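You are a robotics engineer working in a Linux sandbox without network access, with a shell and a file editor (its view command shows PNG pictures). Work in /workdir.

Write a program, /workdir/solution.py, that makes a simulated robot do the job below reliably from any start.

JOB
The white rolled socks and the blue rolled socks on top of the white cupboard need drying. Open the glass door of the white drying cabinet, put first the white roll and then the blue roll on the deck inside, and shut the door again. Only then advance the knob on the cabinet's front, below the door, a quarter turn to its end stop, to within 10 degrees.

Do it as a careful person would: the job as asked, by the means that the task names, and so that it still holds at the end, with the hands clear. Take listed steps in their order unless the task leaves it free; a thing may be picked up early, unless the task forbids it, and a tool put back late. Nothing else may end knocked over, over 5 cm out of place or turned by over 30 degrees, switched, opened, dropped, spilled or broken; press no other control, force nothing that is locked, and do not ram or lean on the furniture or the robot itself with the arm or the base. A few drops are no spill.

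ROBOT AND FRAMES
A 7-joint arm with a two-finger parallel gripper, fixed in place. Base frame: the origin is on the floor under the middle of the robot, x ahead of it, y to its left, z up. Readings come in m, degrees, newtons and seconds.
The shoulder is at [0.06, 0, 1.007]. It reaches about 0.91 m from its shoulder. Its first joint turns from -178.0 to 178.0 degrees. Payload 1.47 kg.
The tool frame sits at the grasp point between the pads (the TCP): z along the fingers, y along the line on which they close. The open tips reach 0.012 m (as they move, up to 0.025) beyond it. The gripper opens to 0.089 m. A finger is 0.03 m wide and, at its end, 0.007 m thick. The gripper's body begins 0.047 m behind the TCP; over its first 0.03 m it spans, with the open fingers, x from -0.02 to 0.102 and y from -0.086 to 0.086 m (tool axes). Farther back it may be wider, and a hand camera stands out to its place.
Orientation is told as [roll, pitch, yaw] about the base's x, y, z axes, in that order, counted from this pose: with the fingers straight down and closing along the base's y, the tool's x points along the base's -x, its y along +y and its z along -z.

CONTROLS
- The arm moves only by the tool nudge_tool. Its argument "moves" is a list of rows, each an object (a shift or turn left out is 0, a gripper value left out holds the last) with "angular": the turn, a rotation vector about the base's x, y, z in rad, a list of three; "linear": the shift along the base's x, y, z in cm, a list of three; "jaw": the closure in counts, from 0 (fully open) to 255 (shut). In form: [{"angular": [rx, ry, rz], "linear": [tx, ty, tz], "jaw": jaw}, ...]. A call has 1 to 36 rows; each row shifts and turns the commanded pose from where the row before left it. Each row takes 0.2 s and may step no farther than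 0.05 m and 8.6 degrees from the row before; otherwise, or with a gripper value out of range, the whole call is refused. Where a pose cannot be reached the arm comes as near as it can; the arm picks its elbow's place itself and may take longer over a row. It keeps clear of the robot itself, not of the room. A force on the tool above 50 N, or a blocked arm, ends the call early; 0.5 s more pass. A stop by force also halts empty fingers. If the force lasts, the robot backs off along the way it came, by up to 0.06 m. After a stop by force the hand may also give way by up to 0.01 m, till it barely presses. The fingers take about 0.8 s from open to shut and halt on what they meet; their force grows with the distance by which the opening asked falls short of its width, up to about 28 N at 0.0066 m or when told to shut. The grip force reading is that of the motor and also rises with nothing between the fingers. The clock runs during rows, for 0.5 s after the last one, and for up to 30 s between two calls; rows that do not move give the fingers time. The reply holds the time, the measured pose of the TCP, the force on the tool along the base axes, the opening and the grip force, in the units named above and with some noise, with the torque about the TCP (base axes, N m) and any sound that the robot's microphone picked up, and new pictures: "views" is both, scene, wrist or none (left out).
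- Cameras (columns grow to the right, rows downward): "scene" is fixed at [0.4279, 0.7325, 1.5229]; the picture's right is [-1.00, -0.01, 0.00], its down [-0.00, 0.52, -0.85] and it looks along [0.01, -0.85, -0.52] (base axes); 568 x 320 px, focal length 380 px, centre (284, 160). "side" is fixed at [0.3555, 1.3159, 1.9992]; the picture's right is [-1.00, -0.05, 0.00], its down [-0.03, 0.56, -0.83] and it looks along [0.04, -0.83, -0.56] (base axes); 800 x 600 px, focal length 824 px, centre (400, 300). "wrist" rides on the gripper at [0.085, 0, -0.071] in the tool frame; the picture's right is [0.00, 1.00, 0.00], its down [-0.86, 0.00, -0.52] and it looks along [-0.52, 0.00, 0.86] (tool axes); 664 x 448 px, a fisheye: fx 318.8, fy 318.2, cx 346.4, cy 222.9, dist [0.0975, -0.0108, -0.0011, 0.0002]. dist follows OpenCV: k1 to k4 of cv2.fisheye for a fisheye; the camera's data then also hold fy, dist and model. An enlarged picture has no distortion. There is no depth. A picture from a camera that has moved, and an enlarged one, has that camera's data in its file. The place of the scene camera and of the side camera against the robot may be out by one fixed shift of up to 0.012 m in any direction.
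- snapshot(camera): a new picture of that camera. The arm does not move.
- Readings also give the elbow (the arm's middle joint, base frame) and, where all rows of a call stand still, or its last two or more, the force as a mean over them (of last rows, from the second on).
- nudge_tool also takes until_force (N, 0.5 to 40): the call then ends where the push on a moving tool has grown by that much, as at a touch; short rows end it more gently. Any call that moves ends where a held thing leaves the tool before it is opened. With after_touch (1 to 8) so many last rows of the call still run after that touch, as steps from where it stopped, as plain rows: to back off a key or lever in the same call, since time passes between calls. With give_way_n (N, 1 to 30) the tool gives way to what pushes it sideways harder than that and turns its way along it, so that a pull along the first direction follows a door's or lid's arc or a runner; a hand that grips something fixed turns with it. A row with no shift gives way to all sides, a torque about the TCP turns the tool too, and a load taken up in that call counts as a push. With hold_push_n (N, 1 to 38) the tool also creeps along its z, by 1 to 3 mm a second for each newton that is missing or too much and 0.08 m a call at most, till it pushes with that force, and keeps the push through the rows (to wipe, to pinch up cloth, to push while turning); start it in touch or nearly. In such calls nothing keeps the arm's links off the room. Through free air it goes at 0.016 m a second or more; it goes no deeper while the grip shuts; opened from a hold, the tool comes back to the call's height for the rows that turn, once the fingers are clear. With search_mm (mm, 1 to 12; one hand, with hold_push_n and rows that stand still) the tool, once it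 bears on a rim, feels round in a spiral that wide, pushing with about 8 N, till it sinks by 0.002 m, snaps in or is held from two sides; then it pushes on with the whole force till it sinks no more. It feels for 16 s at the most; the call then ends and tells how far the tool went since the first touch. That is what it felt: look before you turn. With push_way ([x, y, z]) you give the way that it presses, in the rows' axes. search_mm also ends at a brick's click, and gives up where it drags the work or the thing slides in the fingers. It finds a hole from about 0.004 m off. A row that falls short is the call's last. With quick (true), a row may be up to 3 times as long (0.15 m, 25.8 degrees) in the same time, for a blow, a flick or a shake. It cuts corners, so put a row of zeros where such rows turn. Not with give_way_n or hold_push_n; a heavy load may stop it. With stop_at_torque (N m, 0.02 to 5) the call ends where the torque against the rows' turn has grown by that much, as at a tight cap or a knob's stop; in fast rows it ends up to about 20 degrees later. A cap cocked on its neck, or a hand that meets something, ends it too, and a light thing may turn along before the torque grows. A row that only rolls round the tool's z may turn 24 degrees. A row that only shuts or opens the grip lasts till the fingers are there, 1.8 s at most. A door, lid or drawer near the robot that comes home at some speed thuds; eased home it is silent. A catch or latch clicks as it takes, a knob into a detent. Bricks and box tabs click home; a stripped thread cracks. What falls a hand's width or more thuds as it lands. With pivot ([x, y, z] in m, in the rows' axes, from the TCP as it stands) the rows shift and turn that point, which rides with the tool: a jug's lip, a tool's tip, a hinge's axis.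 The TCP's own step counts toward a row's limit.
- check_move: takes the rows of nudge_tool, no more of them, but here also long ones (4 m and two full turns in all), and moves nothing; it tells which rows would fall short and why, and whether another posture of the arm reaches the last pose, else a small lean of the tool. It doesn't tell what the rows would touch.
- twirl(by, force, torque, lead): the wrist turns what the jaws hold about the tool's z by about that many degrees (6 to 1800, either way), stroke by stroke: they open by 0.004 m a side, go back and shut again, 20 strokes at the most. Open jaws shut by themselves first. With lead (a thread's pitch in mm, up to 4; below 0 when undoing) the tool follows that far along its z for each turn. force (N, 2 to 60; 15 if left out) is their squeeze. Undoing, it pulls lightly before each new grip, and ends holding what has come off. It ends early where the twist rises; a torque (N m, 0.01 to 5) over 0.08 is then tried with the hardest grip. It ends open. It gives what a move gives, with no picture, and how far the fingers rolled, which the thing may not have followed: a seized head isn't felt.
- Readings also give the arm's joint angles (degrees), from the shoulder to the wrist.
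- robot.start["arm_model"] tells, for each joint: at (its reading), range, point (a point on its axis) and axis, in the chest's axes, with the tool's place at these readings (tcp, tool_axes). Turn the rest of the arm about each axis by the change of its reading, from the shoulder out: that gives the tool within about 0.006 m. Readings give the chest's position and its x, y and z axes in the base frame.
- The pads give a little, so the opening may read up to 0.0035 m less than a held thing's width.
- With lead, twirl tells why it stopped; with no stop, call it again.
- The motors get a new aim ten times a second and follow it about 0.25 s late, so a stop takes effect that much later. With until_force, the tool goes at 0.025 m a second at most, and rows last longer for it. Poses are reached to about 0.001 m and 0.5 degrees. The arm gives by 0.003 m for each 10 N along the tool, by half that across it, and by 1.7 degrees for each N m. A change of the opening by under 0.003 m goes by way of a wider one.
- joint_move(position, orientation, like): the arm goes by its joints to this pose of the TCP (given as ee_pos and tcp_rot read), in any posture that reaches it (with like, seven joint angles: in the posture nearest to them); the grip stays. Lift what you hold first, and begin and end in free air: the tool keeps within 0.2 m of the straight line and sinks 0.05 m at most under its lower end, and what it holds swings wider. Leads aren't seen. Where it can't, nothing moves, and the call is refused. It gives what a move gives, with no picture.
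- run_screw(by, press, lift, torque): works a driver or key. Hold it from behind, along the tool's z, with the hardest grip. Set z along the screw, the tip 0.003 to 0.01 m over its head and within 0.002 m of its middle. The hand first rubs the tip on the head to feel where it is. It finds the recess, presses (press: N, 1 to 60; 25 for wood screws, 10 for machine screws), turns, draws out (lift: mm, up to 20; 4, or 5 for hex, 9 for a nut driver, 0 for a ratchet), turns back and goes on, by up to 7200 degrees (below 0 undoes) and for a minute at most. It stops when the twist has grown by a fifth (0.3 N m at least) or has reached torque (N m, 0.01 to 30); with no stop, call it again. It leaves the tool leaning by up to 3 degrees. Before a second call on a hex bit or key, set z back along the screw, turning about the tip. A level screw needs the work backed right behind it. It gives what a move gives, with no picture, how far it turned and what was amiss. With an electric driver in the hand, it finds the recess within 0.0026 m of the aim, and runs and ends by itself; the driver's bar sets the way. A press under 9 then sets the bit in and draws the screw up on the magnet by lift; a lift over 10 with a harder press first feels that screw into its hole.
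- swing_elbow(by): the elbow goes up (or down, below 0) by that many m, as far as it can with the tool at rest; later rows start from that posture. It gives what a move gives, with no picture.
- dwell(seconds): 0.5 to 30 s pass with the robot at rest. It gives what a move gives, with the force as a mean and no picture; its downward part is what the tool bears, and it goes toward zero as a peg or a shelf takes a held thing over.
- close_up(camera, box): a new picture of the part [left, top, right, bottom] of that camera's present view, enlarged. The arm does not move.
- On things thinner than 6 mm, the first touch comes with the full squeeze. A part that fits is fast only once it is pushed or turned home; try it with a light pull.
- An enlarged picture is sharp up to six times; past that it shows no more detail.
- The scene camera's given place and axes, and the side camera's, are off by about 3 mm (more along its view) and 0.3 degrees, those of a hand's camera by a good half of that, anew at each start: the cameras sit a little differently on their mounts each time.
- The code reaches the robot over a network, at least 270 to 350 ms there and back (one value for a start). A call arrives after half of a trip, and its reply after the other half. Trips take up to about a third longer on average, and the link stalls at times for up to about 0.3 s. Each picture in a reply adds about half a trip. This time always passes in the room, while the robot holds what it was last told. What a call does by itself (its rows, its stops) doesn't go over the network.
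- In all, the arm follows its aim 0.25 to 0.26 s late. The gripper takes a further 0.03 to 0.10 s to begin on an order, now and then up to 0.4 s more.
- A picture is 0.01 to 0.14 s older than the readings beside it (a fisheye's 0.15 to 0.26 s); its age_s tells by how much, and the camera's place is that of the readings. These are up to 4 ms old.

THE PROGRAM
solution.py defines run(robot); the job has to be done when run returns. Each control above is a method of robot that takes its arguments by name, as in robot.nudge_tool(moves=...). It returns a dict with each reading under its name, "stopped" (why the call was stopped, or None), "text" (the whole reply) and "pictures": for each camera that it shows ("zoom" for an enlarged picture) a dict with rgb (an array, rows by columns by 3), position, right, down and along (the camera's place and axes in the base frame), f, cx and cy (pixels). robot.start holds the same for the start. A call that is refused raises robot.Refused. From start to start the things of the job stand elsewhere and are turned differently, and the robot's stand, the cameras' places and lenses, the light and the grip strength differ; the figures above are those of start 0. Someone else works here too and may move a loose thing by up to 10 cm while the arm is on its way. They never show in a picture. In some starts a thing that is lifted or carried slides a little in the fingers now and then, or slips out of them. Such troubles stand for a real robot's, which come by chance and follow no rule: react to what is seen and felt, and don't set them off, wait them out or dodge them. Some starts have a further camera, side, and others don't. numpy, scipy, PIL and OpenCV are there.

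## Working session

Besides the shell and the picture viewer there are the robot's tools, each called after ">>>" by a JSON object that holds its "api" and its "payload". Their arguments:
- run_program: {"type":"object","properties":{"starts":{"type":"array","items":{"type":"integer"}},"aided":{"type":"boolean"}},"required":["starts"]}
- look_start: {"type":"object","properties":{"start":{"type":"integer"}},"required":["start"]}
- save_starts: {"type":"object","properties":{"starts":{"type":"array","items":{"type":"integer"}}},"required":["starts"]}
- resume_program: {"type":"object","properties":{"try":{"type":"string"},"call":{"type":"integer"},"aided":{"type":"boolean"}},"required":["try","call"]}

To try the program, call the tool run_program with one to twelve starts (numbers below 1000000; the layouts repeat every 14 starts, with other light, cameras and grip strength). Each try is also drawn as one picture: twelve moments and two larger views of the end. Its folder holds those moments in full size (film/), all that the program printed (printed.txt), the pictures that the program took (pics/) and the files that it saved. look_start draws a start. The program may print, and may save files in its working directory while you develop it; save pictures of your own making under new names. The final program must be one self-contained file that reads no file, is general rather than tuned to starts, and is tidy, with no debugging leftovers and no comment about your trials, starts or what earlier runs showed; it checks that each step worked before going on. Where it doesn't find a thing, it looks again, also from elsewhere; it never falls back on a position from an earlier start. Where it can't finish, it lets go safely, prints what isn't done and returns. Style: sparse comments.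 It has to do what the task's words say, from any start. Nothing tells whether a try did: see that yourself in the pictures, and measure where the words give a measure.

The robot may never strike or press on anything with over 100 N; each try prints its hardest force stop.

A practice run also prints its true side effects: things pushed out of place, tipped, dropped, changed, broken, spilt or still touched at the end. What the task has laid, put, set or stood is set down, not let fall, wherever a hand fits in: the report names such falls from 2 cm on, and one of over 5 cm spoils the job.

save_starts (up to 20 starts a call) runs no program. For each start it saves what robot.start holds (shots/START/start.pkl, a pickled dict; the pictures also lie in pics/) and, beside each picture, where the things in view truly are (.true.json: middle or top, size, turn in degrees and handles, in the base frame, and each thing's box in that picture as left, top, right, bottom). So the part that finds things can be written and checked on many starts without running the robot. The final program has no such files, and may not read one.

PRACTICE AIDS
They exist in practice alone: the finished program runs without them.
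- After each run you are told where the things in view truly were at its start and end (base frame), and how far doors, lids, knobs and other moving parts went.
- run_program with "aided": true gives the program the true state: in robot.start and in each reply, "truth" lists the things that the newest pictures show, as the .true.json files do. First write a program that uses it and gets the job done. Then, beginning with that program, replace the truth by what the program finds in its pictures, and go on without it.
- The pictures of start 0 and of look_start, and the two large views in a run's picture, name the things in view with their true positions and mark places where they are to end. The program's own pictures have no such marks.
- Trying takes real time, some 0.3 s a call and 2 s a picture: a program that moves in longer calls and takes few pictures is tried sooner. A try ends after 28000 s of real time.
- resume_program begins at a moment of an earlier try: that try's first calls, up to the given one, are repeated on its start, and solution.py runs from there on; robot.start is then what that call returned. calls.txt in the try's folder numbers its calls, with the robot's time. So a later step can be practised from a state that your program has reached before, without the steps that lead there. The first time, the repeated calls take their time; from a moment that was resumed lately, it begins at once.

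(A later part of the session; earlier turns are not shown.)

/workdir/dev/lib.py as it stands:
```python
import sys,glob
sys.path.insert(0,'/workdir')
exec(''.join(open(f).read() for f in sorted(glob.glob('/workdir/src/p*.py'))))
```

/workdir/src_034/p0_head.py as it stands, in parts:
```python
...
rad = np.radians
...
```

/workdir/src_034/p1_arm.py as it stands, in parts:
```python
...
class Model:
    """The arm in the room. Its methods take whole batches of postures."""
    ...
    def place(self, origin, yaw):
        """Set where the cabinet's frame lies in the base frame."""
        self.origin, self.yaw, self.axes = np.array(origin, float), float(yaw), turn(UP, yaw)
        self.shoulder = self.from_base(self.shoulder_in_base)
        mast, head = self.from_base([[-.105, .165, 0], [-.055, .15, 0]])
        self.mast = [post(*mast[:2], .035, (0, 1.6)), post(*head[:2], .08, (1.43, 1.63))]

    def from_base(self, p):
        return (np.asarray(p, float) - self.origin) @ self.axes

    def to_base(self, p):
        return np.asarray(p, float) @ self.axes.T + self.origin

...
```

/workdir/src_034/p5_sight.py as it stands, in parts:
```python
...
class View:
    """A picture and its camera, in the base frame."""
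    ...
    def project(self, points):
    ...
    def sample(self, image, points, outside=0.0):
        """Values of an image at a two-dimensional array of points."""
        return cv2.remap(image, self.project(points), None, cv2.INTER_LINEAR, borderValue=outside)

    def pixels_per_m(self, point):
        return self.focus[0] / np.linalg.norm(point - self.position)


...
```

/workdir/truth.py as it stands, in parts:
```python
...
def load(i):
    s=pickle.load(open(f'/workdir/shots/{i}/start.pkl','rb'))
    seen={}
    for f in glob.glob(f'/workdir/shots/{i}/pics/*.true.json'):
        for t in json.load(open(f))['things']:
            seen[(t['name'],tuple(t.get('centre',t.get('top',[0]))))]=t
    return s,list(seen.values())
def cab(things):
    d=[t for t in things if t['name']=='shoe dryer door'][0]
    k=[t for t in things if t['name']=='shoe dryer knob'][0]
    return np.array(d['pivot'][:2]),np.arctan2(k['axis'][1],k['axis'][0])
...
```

View /workdir/t.png

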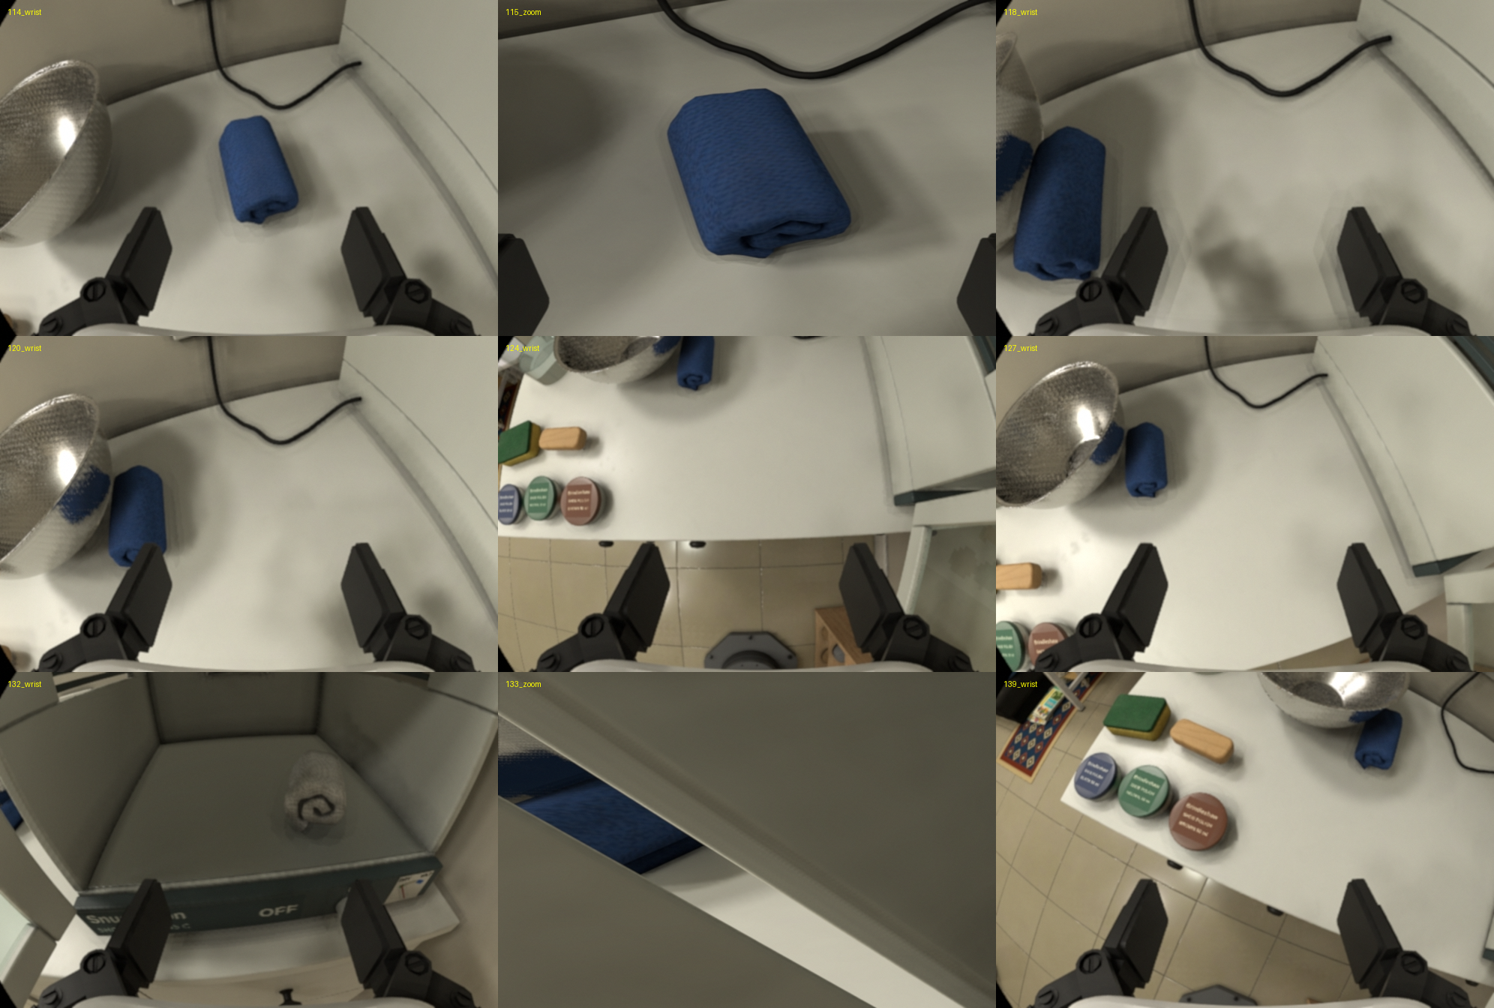

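```bash
cd /workdir; cat truth.py; ls shots | head -50 | tr '\n' ' '; ls shots/9 shots/9/*; python - <<'E'
import json,glob
f=sorted(glob.glob('shots/9/**/*.true.json',recursive=True)+glob.glob('pics/*true.json'))[:1]
print(f); print(open(f[0]).read()[:1500])
E
cat runs/034_start219/pics/127_wrist.json; ls dev
```

```text
import pickle,json,glob,os,numpy as np
def load(i):
    s=pickle.load(open(f'/workdir/shots/{i}/start.pkl','rb'))
    seen={}
    for f in glob.glob(f'/workdir/shots/{i}/pics/*.true.json'):
        for t in json.load(open(f))['things']:
            seen[(t['name'],tuple(t.get('centre',t.get('top',[0]))))]=t
    return s,list(seen.values())
def cab(things):
    d=[t for t in things if t['name']=='shoe dryer door'][0]
    k=[t for t in things if t['name']=='shoe dryer knob'][0]
    return np.array(d['pivot'][:2]),np.arctan2(k['axis'][1],k['axis'][0])
def starts(): return sorted(int(x) for x in os.listdir('/workdir/shots'))
if __name__=='__main__':
  for i in sorted(starts(),key=lambda i:(i%14,i)):
    s,th=load(i); p,a=cab(th); R=np.array([[np.cos(a),np.sin(a)],[-np.sin(a),np.cos(a)]])
    out=f"{i:6d} L{i%14:2d} yaw {np.degrees(a):3.0f} sh {np.round(R@(np.array([.06,0])-p),3)} {'S' if 'side' in s['pictures'] else '-'} cam {np.round(s['pictures']['scene']['position'],2)}"
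    for t in th:
        if t['name']=='rolled socks':
            c=np.array(t['centre']); out+=f" | {np.round(R@(c[:2]-p),3)} ax {(t['yaw']-np.degrees(a)+90)%180-90:4.0f} d {np.linalg.norm(c-[.06,0,1.007]):.3f}"
    print(out)
0 1 10 1001 11 12 123456 13 14 15 16 17 18 19 2 20 21 22 23 24 25 26 27 29 3 4 43 5 50001 6 7 8 9 999999 shots/9/start.pkl

shots/9:
pics
start.pkl

shots/9/pics:
000_scene.json
000_scene.png
000_scene.true.json
000_side.json
000_side.png
000_side.true.json
000_wrist.json
000_wrist.png
000_wrist.true.json
['shots/9/pics/000_scene.true.json']
{"time_s": 0.0, "things": [{"name": "shoe dryer door", "centre": [0.836, 0.225, 0.985], "handles": [[0.9, 0.101, 0.985]], "moves": "turns", "axis": [0.0, 0.0, -1.0], "pivot": [0.703, 0.35, 0.98], "now": 0.0, "shut_open": [0.0, 110.0], "box": [183, 71, 217, 203]}, {"name": "rolled socks", "centre": [0.59, 0.547, 0.83], "size": [0.085, 0.07, 0.059], "yaw": -82.0, "tilt": 0, "foot_top_z": [0.8, 0.859], "box": [196, 262, 229, 302]}, {"name": "rolled socks", "centre": [0.732, 0.623, 0.83], "size": [0.085, 0.07, 0.059], "yaw": -138.0, "tilt": 0, "foot_top_z": [0.8, 0.859], "box": [131, 269, 170, 298]}, {"name": "shoe dryer knob", "centre": [0.869, 0.172, 0.829], "handles": [[0.868, 0.171, 0.829]], "moves": "turns", "axis": [0.71, 0.71, 0.0], "pivot": [0.875, 0.178, 0.829], "now": 0.0, "shut_open": [0.0, 90.0], "box": [206, 148, 212, 157]}]}
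{"position": [0.6047, 0.521, 1.0878], "right": [0.4979, -0.8672, -0.0026], "down": [-0.8162, -0.4675, -0.3393], "along": [0.2931, 0.1709, -0.9406], "f": 318.8, "cx": 346.4, "cy": 222.9, "fy": 318.2, "dist": [0.0975, -0.0108, -0.0011, 0.0002], "model": "fisheye", "age_s": 0.192}avg1.py
cam0.py
carry.py
carve.py
carve2.py
coarse1.py
data.py
dbg32.py
dbg33.py
dbg34.py
door1.py
door2.py
fake.py
fine1.py
heard.py
heard2.py
kin0.py
lay.py
lay2.py
lib.py
log.py
mc.py
mc2.py
mc3.py
mont.py
ov1.py
ov2.py
overlay.py
rake0.py
roll1.py
roll2.py
route1.py
seq1.py
shape1.py
slides.py
static1.py
sum.py
sw0.py
t_creep.py
t_data1.py
t_drag.py
t_peek.py
t_peek2.py
t_phys1.py
t_rake.py
t_resume.py
t_sweep.py
t_wall.py
tail.py
tex1.py
variant.txt
wall0.py
watchdog.py
wd.py
wd1.py
wd2.py
wd3.py
wd4.py
wd5.py
why.py
why11.py
why12.py
why206.py
```

```bash
cd /workdir/dev; cat > bowl1.py <<'E'
from lib import *
import json,sys
from PIL import Image
def pic(d,n):
    j=json.load(open(f'{d}/pics/{n}.json')); j['rgb']=np.asarray(Image.open(f'{d}/pics/{n}.png').convert('RGB')); return j
if __name__=='__main__':
    m=Model([.06,0,1.007]); m.place([.703,.35,0],rad(45))
    print(m.from_base([.669,.719,.831]),m.from_base([.732,.623,.83]),m.shoulder,np.linalg.norm(m.from_base([.669,.719,.831])-m.shoulder))
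    d='/workdir/runs/034_start219'; out=[]
    cx,cy=map(float,sys.argv[1:3]); rings=eval(sys.argv[3])
    for n in ['114_wrist','120_wrist','127_wrist','139_wrist','011_wrist','143_wrist']:
        p=pic(d,n); v=View(p); im=p['rgb'].copy()
        for (r,z),col in zip(rings,[(255,0,0),(0,255,0),(255,255,0),(0,255,255),(255,0,255)]):
            a=np.linspace(0,2*np.pi,80); pts=np.c_[cx+r*np.cos(a),cy+r*np.sin(a),np.full(80,z)]
            for q in v.project(m.to_base(pts)): cv2.circle(im,tuple(int(x) for x in q),1,col,-1)
        out.append(im)
    Image.fromarray(np.vstack([np.hstack(out[:3]),np.hstack(out[3:])])).save('/workdir/t.png')
E
python bowl1.py .29 .385 "[(.115,.8),(.115,.91),(.05,.8)]"
```

```text
[0.23688077 0.28496403 0.831     ] [0.21354625 0.17253405 0.83      ] [-0.70215703  0.20718229  1.007     ] 0.9585499465338256
```

View /workdir/t.png

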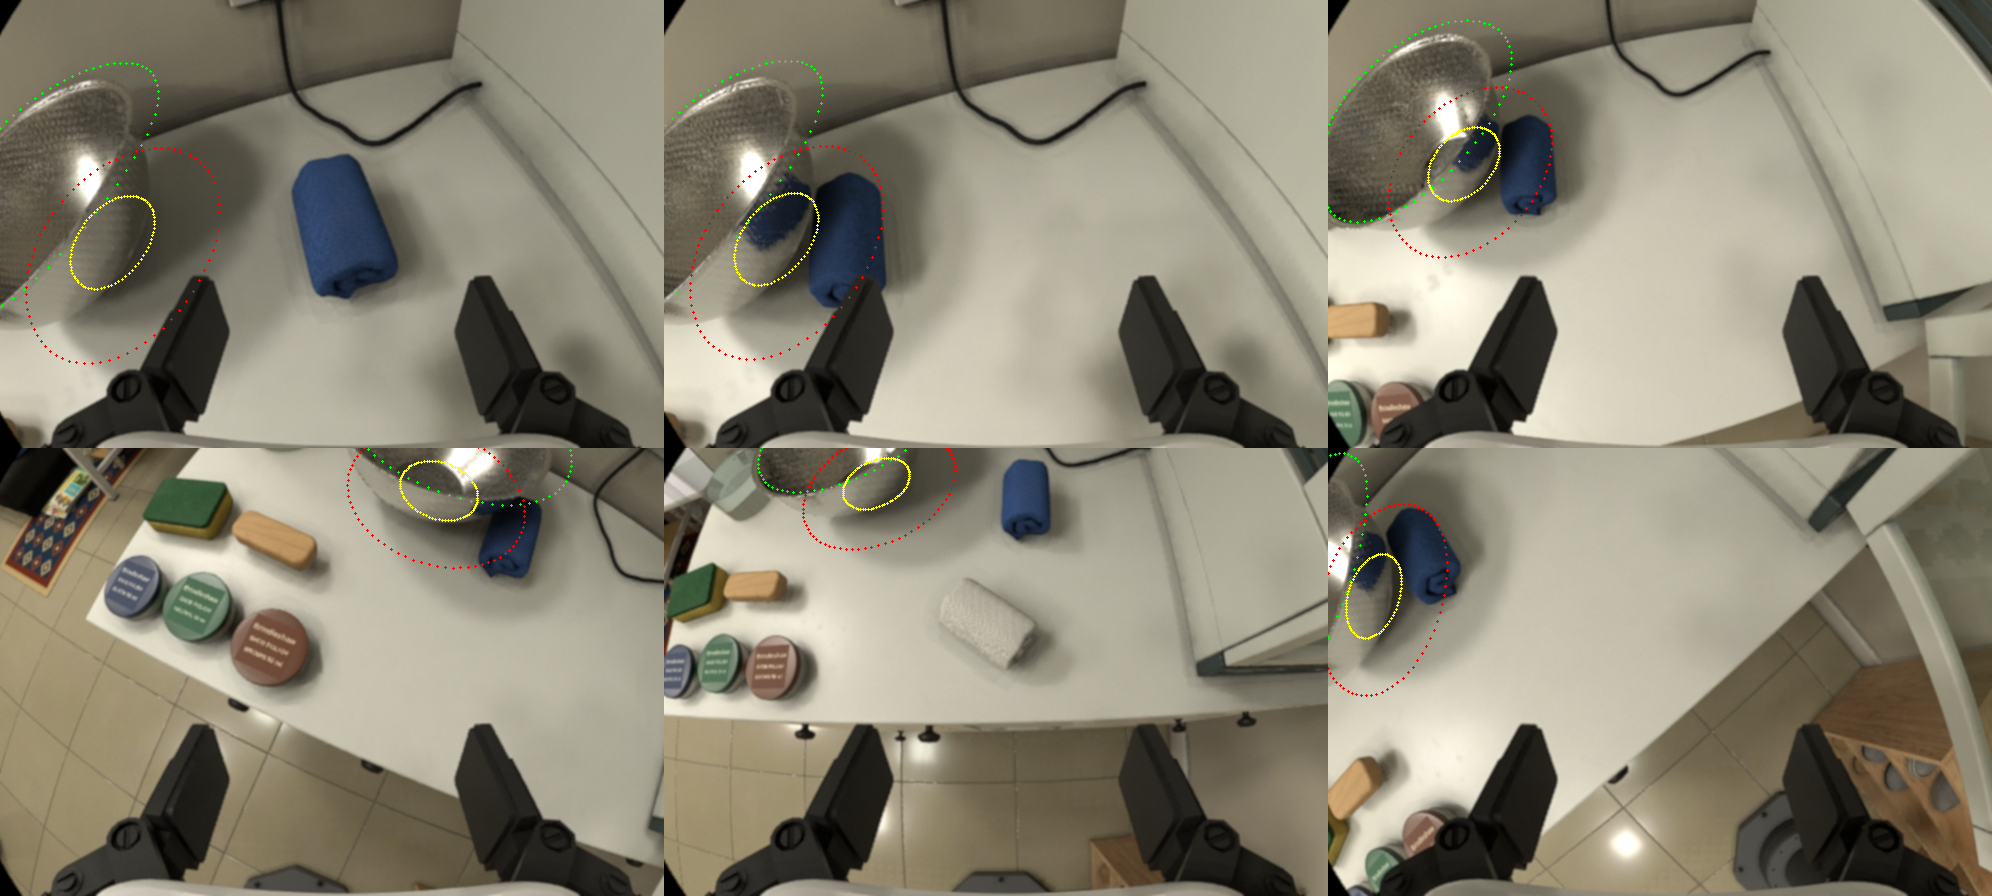

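```bash
cd /workdir; grep -l "between_fingers.*= False" runs/*/log.txt | tr '\n' ' '; echo; python - <<'E'
import glob,re,numpy as np
n=0; seen=set()
for f in sorted(glob.glob('runs/*/log.txt')):
    L=open(f).read().split('\n'); n+=1
    prev=None; busy=False
    for i,l in enumerate(L):
        if 'stroke' in l or 'jaws 0 ' in l or 'jaws 0.000' in l: busy=True
        if ' truth ' in l:
            r=[np.array(x.split(),float) for x in re.findall(r'roll \[([^\]]*)\]',l)]
            if prev is not None and not busy:
                for c in r:
                    if len(prev)==2 and len(r)==2 and abs(c[2]-.83)<.005:
                        k=np.argmin([np.linalg.norm(c-p) for p in prev]); 
                        if min(np.linalg.norm(c-p) for p in prev)>.02:
                            o=[p for p in prev if min(np.linalg.norm(p-x) for x in r)>.01]
                            print(f,i,o,c,[np.round(c-p,3) for p in o])
            if len(r)==2: prev=r; busy=False
print(n)
E
```

```text
runs/008_start13/log.txt 66 [array([0.215, 0.155, 0.83 ])] [0.216 0.216 0.83 ] [array([0.001, 0.061, 0.   ])]
runs/008_start2/log.txt 9 [array([0.025, 0.154, 0.83 ]), array([0.156, 0.238, 0.83 ])] [0.026 0.133 0.83 ] [array([ 0.001, -0.021,  0.   ]), array([-0.13 , -0.105,  0.   ])]
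runs/008_start2/log.txt 9 [array([0.025, 0.154, 0.83 ]), array([0.156, 0.238, 0.83 ])] [0.158 0.216 0.83 ] [array([0.133, 0.062, 0.   ]), array([ 0.002, -0.022,  0.   ])]
runs/008_start4/log.txt 81 [array([0.172, 0.073, 0.885])] [0.223 0.243 0.831] [array([ 0.051,  0.17 , -0.054])]
runs/008_start7/log.txt 66 [array([0.112, 0.331, 0.83 ])] [0.063 0.339 0.83 ] [array([-0.049,  0.008,  0.   ])]
runs/013_start18/log.txt 43 [array([0.006, 0.098, 0.83 ])] [0.066 0.116 0.83 ] [array([0.06 , 0.018, 0.   ])]
runs/013_start25/log.txt 9 [array([0.027, 0.323, 0.83 ]), array([0.027, 0.162, 0.83 ])] [0.029 0.343 0.83 ] [array([0.002, 0.02 , 0.   ]), array([0.002, 0.181, 0.   ])]
runs/013_start25/log.txt 9 [array([0.027, 0.323, 0.83 ]), array([0.027, 0.162, 0.83 ])] [0.03  0.182 0.83 ] [array([ 0.003, -0.141,  0.   ]), array([0.003, 0.02 , 0.   ])]
runs/013_start25/log.txt 59 [array([0.034, 0.34 , 0.888])] [0.157 0.209 0.833] [array([ 0.123, -0.131, -0.055])]
runs/018_start104/log.txt 87 [array([0.138, 0.097, 0.884])] [0.143 0.034 0.83 ] [array([ 0.005, -0.063, -0.054])]
runs/018_start93/log.txt 11 [array([0.053, 0.245, 0.83 ]), array([0.207, 0.197, 0.83 ])] [0.06 0.22 0.83] [array([ 0.007, -0.025,  0.   ]), array([-0.147,  0.023,  0.   ])]
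runs/018_start93/log.txt 11 [array([0.053, 0.245, 0.83 ]), array([0.207, 0.197, 0.83 ])] [0.214 0.173 0.83 ] [array([ 0.161, -0.072,  0.   ]), array([ 0.007, -0.024,  0.   ])]
runs/018_start93/log.txt 44 [array([0.06 , 0.306, 0.922])] [0.078 0.305 0.83 ] [array([ 0.018, -0.001, -0.092])]
runs/018_start93/log.txt 78 [array([0.078, 0.305, 0.83 ])] [0.031 0.255 0.83 ] [array([-0.047, -0.05 ,  0.   ])]
runs/018_start96/log.txt 65 [array([0.081, 0.244, 0.881])] [0.11  0.333 0.833] [array([ 0.029,  0.089, -0.048])]
runs/018_start97/log.txt 50 [array([0.101, 0.302, 0.83 ])] [0.036 0.313 0.83 ] [array([-0.065,  0.011,  0.   ])]
runs/032_start206/log.txt 25 [array([0.18 , 0.191, 0.885])] [0.175 0.201 0.833] [array([-0.005,  0.01 , -0.052])]
runs/032_start206/log.txt 62 [array([0.004, 0.222, 0.942])] [0.045 0.214 0.83 ] [array([ 0.041, -0.008, -0.112])]
runs/033_start296/log.txt 46 [array([0.034, 0.265, 0.919])] [0.047 0.263 0.83 ] [array([ 0.013, -0.002, -0.089])]
runs/033_start300/log.txt 66 [array([0.046, 0.16 , 0.915])] [0.068 0.158 0.83 ] [array([ 0.022, -0.002, -0.085])]
runs/033_start303/log.txt 44 [array([0.042, 0.307, 0.909])] [0.061 0.306 0.83 ] [array([ 0.019, -0.001, -0.079])]
runs/033_start303/log.txt 78 [array([0.061, 0.306, 0.83 ])] [0.046 0.206 0.833] [array([-0.015, -0.1  ,  0.003])]
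runs/033_start303/log.txt 83 [array([0.046, 0.206, 0.833])] [0.042 0.181 0.83 ] [array([-0.004, -0.025, -0.003])]
runs/033_start304/log.txt 11 [array([-0.004,  0.318,  0.83 ]), array([0.198, 0.211, 0.83 ])] [0.009 0.298 0.83 ] [array([ 0.013, -0.02 ,  0.   ]), array([-0.189,  0.087,  0.   ])]
runs/033_start304/log.txt 11 [array([-0.004,  0.318,  0.83 ]), array([0.198, 0.211, 0.83 ])] [0.212 0.193 0.83 ] [array([ 0.216, -0.125,  0.   ]), array([ 0.014, -0.018,  0.   ])]
runs/033_start307/log.txt 46 [array([0.024, 0.176, 0.931])] [0.06  0.175 0.83 ] [array([ 0.036, -0.001, -0.101])]
runs/033_start307/log.txt 104 [array([0.046, 0.307, 0.919])] [0.055 0.303 0.831] [array([ 0.009, -0.004, -0.088])]
runs/033_start310/log.txt 99 [array([0.033, 0.235, 0.909])] [0.044 0.234 0.83 ] [array([ 0.011, -0.001, -0.079])]
runs/033_start317/log.txt 11 [array([0.053, 0.245, 0.83 ]), array([0.207, 0.198, 0.83 ])] [0.057 0.219 0.83 ] [array([ 0.004, -0.026,  0.   ]), array([-0.15 ,  0.021,  0.   ])]
runs/033_start317/log.txt 11 [array([0.053, 0.245, 0.83 ]), array([0.207, 0.198, 0.83 ])] [0.212 0.173 0.83 ] [array([ 0.159, -0.072,  0.   ]), array([ 0.005, -0.025,  0.   ])]
runs/033_start317/log.txt 47 [array([-0.004,  0.342,  0.949])] [0.04  0.353 0.83 ] [array([ 0.044,  0.011, -0.119])]
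runs/033_start317/log.txt 105 [array([0.018, 0.224, 0.962])] [0.049 0.227 0.831] [array([ 0.031,  0.003, -0.131])]
runs/033_start317/log.txt 136 [array([0.04 , 0.353, 0.83 ])] [0.022 0.292 0.832] [array([-0.018, -0.061,  0.002])]
runs/033_start317/log.txt 141 [array([0.022, 0.292, 0.832])] [0.007 0.26  0.834] [array([-0.015, -0.032,  0.002])]
runs/033_start332/log.txt 75 [array([0.213, 0.192, 0.83 ])] [0.198 0.252 0.831] [array([-0.015,  0.06 ,  0.001])]
runs/033_start332/log.txt 80 [array([0.198, 0.252, 0.831])] [0.195 0.272 0.83 ] [array([-0.003,  0.02 , -0.001])]
runs/033_start335/log.txt 62 [array([0.104, 0.3  , 0.83 ])] [0.027 0.277 0.83 ] [array([-0.077, -0.023,  0.   ])]
runs/033_start335/log.txt 85 [array([0.046, 0.289, 0.922])] [0.065 0.293 0.83 ] [array([ 0.019,  0.004, -0.092])]
51
```

```bash
cd /workdir/dev; cat > bowl2.py <<'E'
from bowl1 import *
m=Model([.06,0,1.007]); m.place([.703,.35,0],rad(45))
d='/workdir/runs/034_start219'; out=[]
cx,cy=map(float,sys.argv[1:3]); rings=eval(sys.argv[3])
for n in ['114_wrist','127_wrist','139_wrist','022_zoom' if 0 else '020_wrist','011_wrist','000_side']:
    p=pic(d,n); v=View(p); c=v.project(m.to_base([cx,cy,.85])); h=int(.15*v.pixels_per_m(m.to_base([cx,cy,.85])))
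    k=600/(2*h); M=np.float32([[k,0,300-k*c[0]],[0,k,300-k*c[1]]]); im=cv2.warpAffine(p['rgb'],M,(600,600),flags=cv2.INTER_CUBIC)
    for (r,z),col in zip(rings,[(255,0,0),(0,255,0),(255,255,0),(0,255,255),(255,0,255)]):
        a=np.linspace(0,2*np.pi,60); pts=np.c_[cx+r*np.cos(a),cy+r*np.sin(a),np.full(60,z)]
        for q in v.project(m.to_base(pts)): cv2.circle(im,tuple(int(x) for x in (q-c)*k+300),2,col,-1)
    out.append(im)
Image.fromarray(np.vstack([np.hstack(out[:3]),np.hstack(out[3:])])).save('/workdir/t.png')
E
python bowl2.py .28 .385 "[(.1,.9),(.085,.845),(.045,.8)]"
```

```text
(no output)
```

View /workdir/t.png

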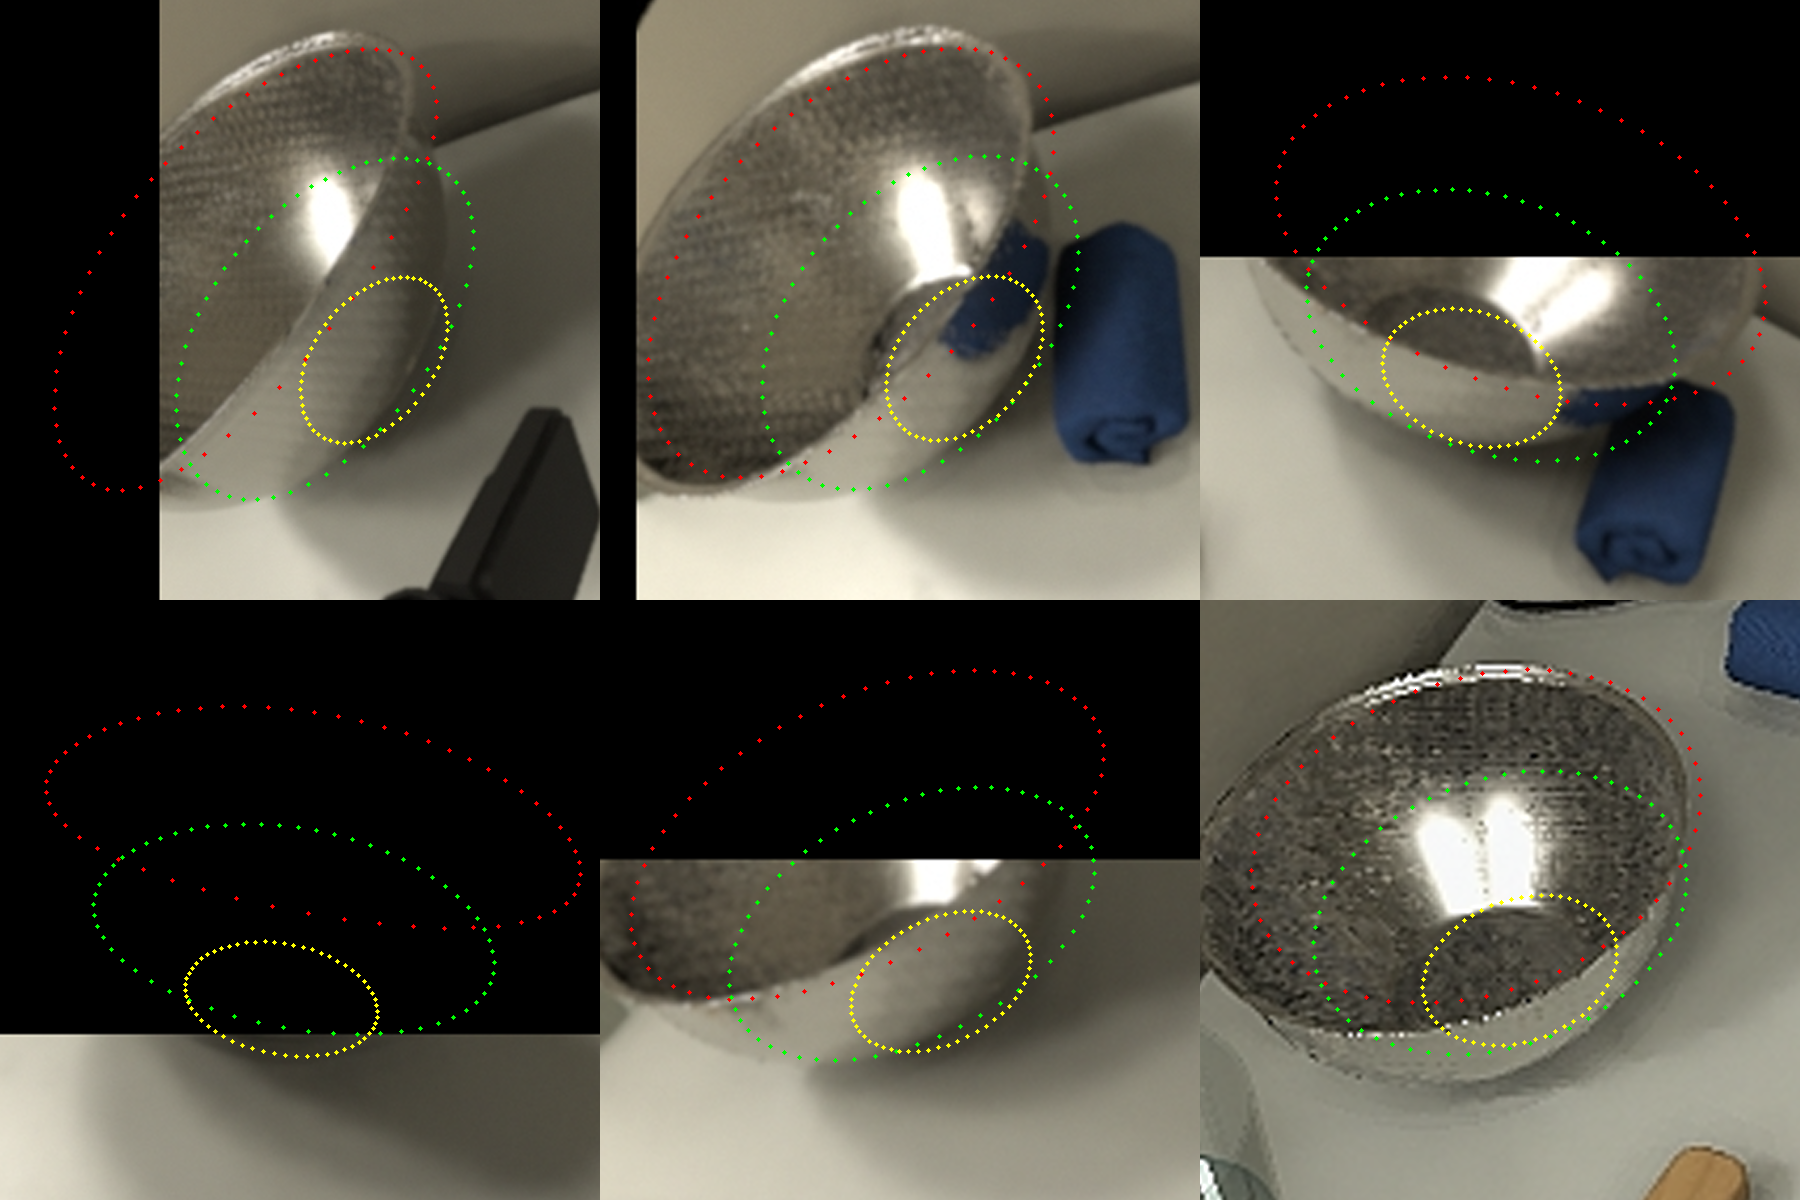

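```bash
cd /workdir/dev; cat > bowl3.py <<'E'
from bowl1 import *
import truth
cx,cy=map(float,sys.argv[1:3]); rings=eval(sys.argv[3]); out=[]
def tile(p,m):
    v=View(p); c=v.project(m.to_base([cx,cy,.85])); h=int(.15*v.pixels_per_m(m.to_base([cx,cy,.85])))
    if not (0<c[0]<p['rgb'].shape[1] and 0<c[1]<p['rgb'].shape[0]): return
    k=360/(2*h); M=np.float32([[k,0,180-k*c[0]],[0,k,180-k*c[1]]]); im=cv2.warpAffine(np.asarray(p['rgb'],np.uint8),M,(360,360),flags=cv2.INTER_CUBIC)
    for (r,z),col in zip(rings,[(255,0,0),(0,255,0),(255,255,0),(0,255,255),(255,0,255)]):
        a=np.linspace(0,2*np.pi,40); pts=np.c_[cx+r*np.cos(a),cy+r*np.sin(a),np.full(40,z)]
        for q in v.project(m.to_base(pts)): cv2.circle(im,tuple(int(x) for x in (q-c)*k+180),1,col,-1)
    out.append(im)
m=Model([.06,0,1.007]); m.place([.703,.35,0],rad(45))
for n in ['114_wrist','127_wrist','139_wrist']: tile(pic('/workdir/runs/034_start219',n),m)
for i in range(14):
    s,th=truth.load(i); p,a=truth.cab(th); m.place([*p,0],a)
    n=len(out)
    for cam in ('side','scene'):
        if cam in s['pictures'] and len(out)==n: tile(s['pictures'][cam],m)
out=(out+[out[0]*0]*15)[:15]
Image.fromarray(np.vstack([np.hstack(out[i:i+5]) for i in (0,5,10)])).save('/workdir/t.png')
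E
python bowl3.py .283 .40 "[(.107,.9),(.088,.845),(.045,.8)]"
```

```text
(no output)
```

View /workdir/t.png

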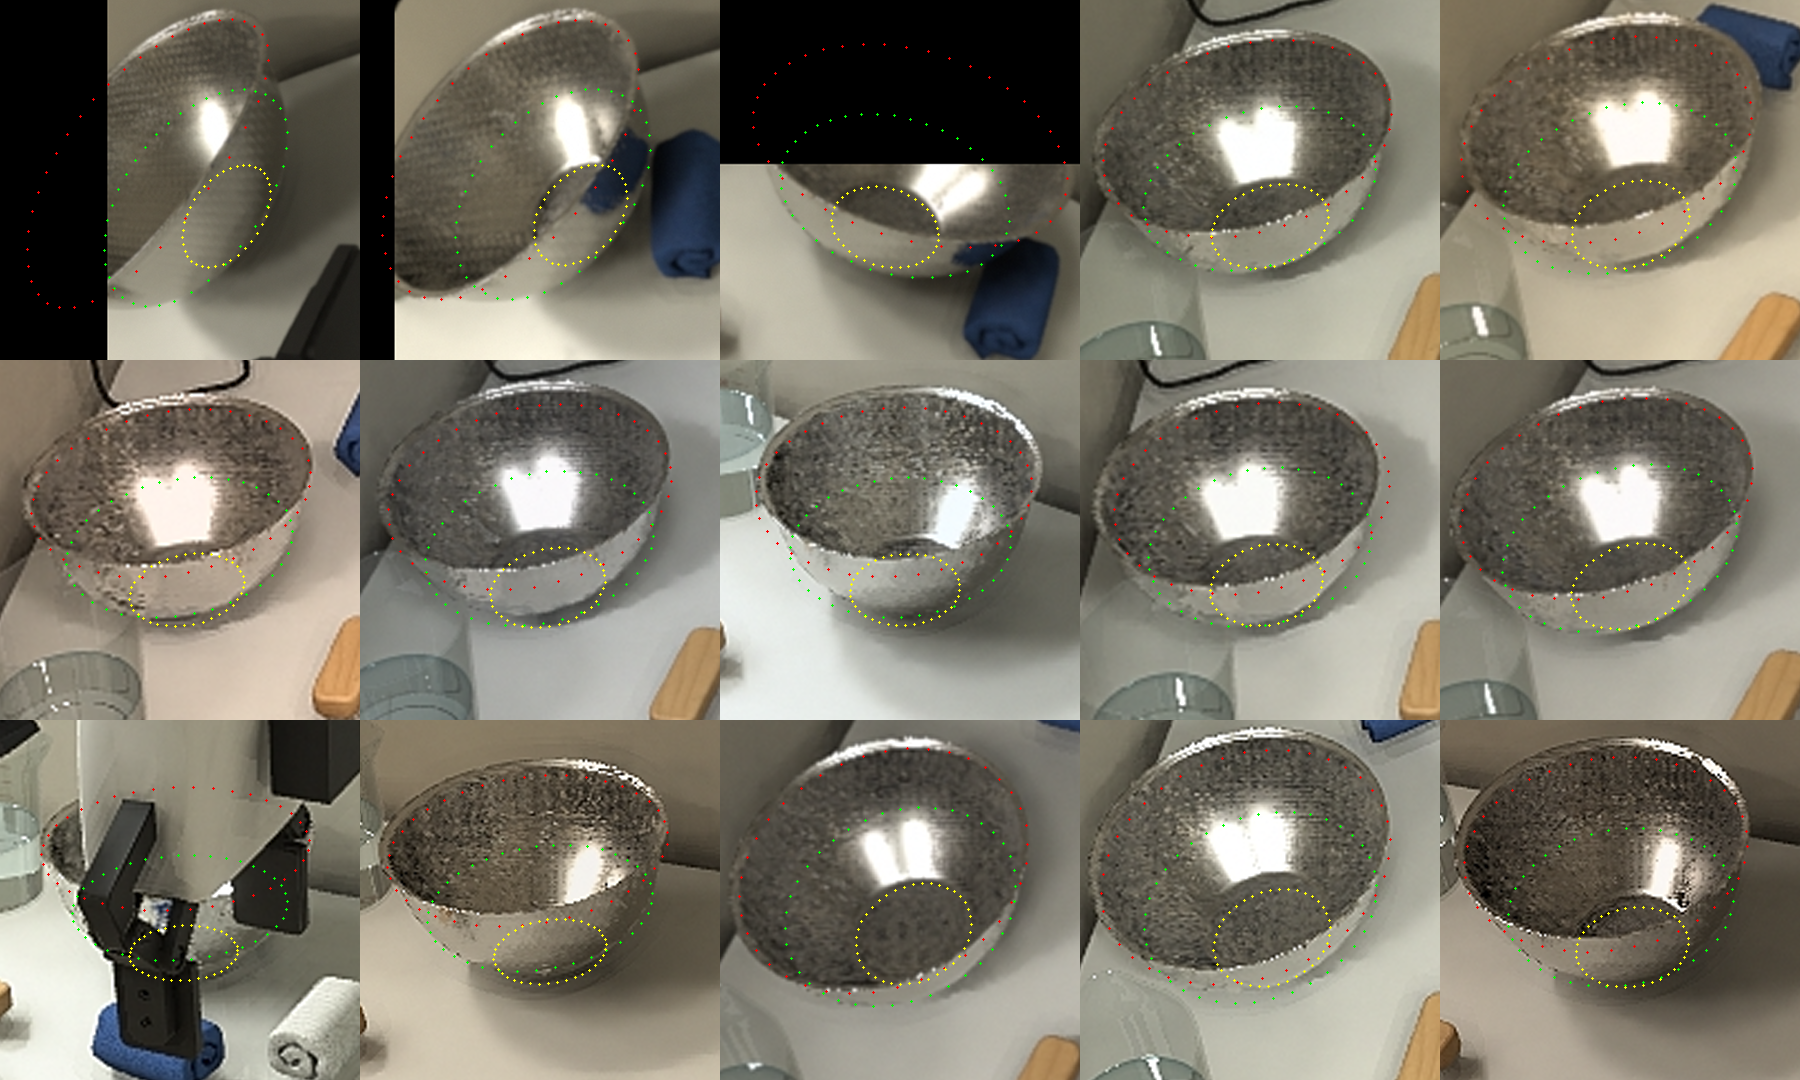

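```bash
cd /workdir/dev; cat > ortho.py <<'E'
from bowl1 import *
m=Model([.06,0,1.007]); m.place([.703,.35,0],rad(45)); d='/workdir/runs/034_start219'; out=[]
for n,z in [('139_wrist',.825),('011_wrist',.825),('000_side',.825)]:
    v=View(pic(d,n)); u,w=np.mgrid[.44:-.06:-.001,.76:.2:-.001]
    im=v.sample(v.rgb,m.to_base(np.dstack([u,w,np.full(u.shape,z)]))).astype(np.uint8).copy()
    for x in np.arange(0,.44,.05):
        y=int((.44-x)*1000); im[y,::3]=(255,0,0); cv2.putText(im,f'{x:.2f}',(0,y),0,.4,(255,255,0))
    for x in np.arange(.25,.76,.05):
        y=int((.76-x)*1000); im[::3,y]=(255,0,0); cv2.putText(im,f'{x:.2f}',(y,12),0,.4,(255,255,0))
    out.append(im)
Image.fromarray(np.hstack(out)).save('/workdir/t.png')
E
python ortho.py
```

```text
(no output)
```

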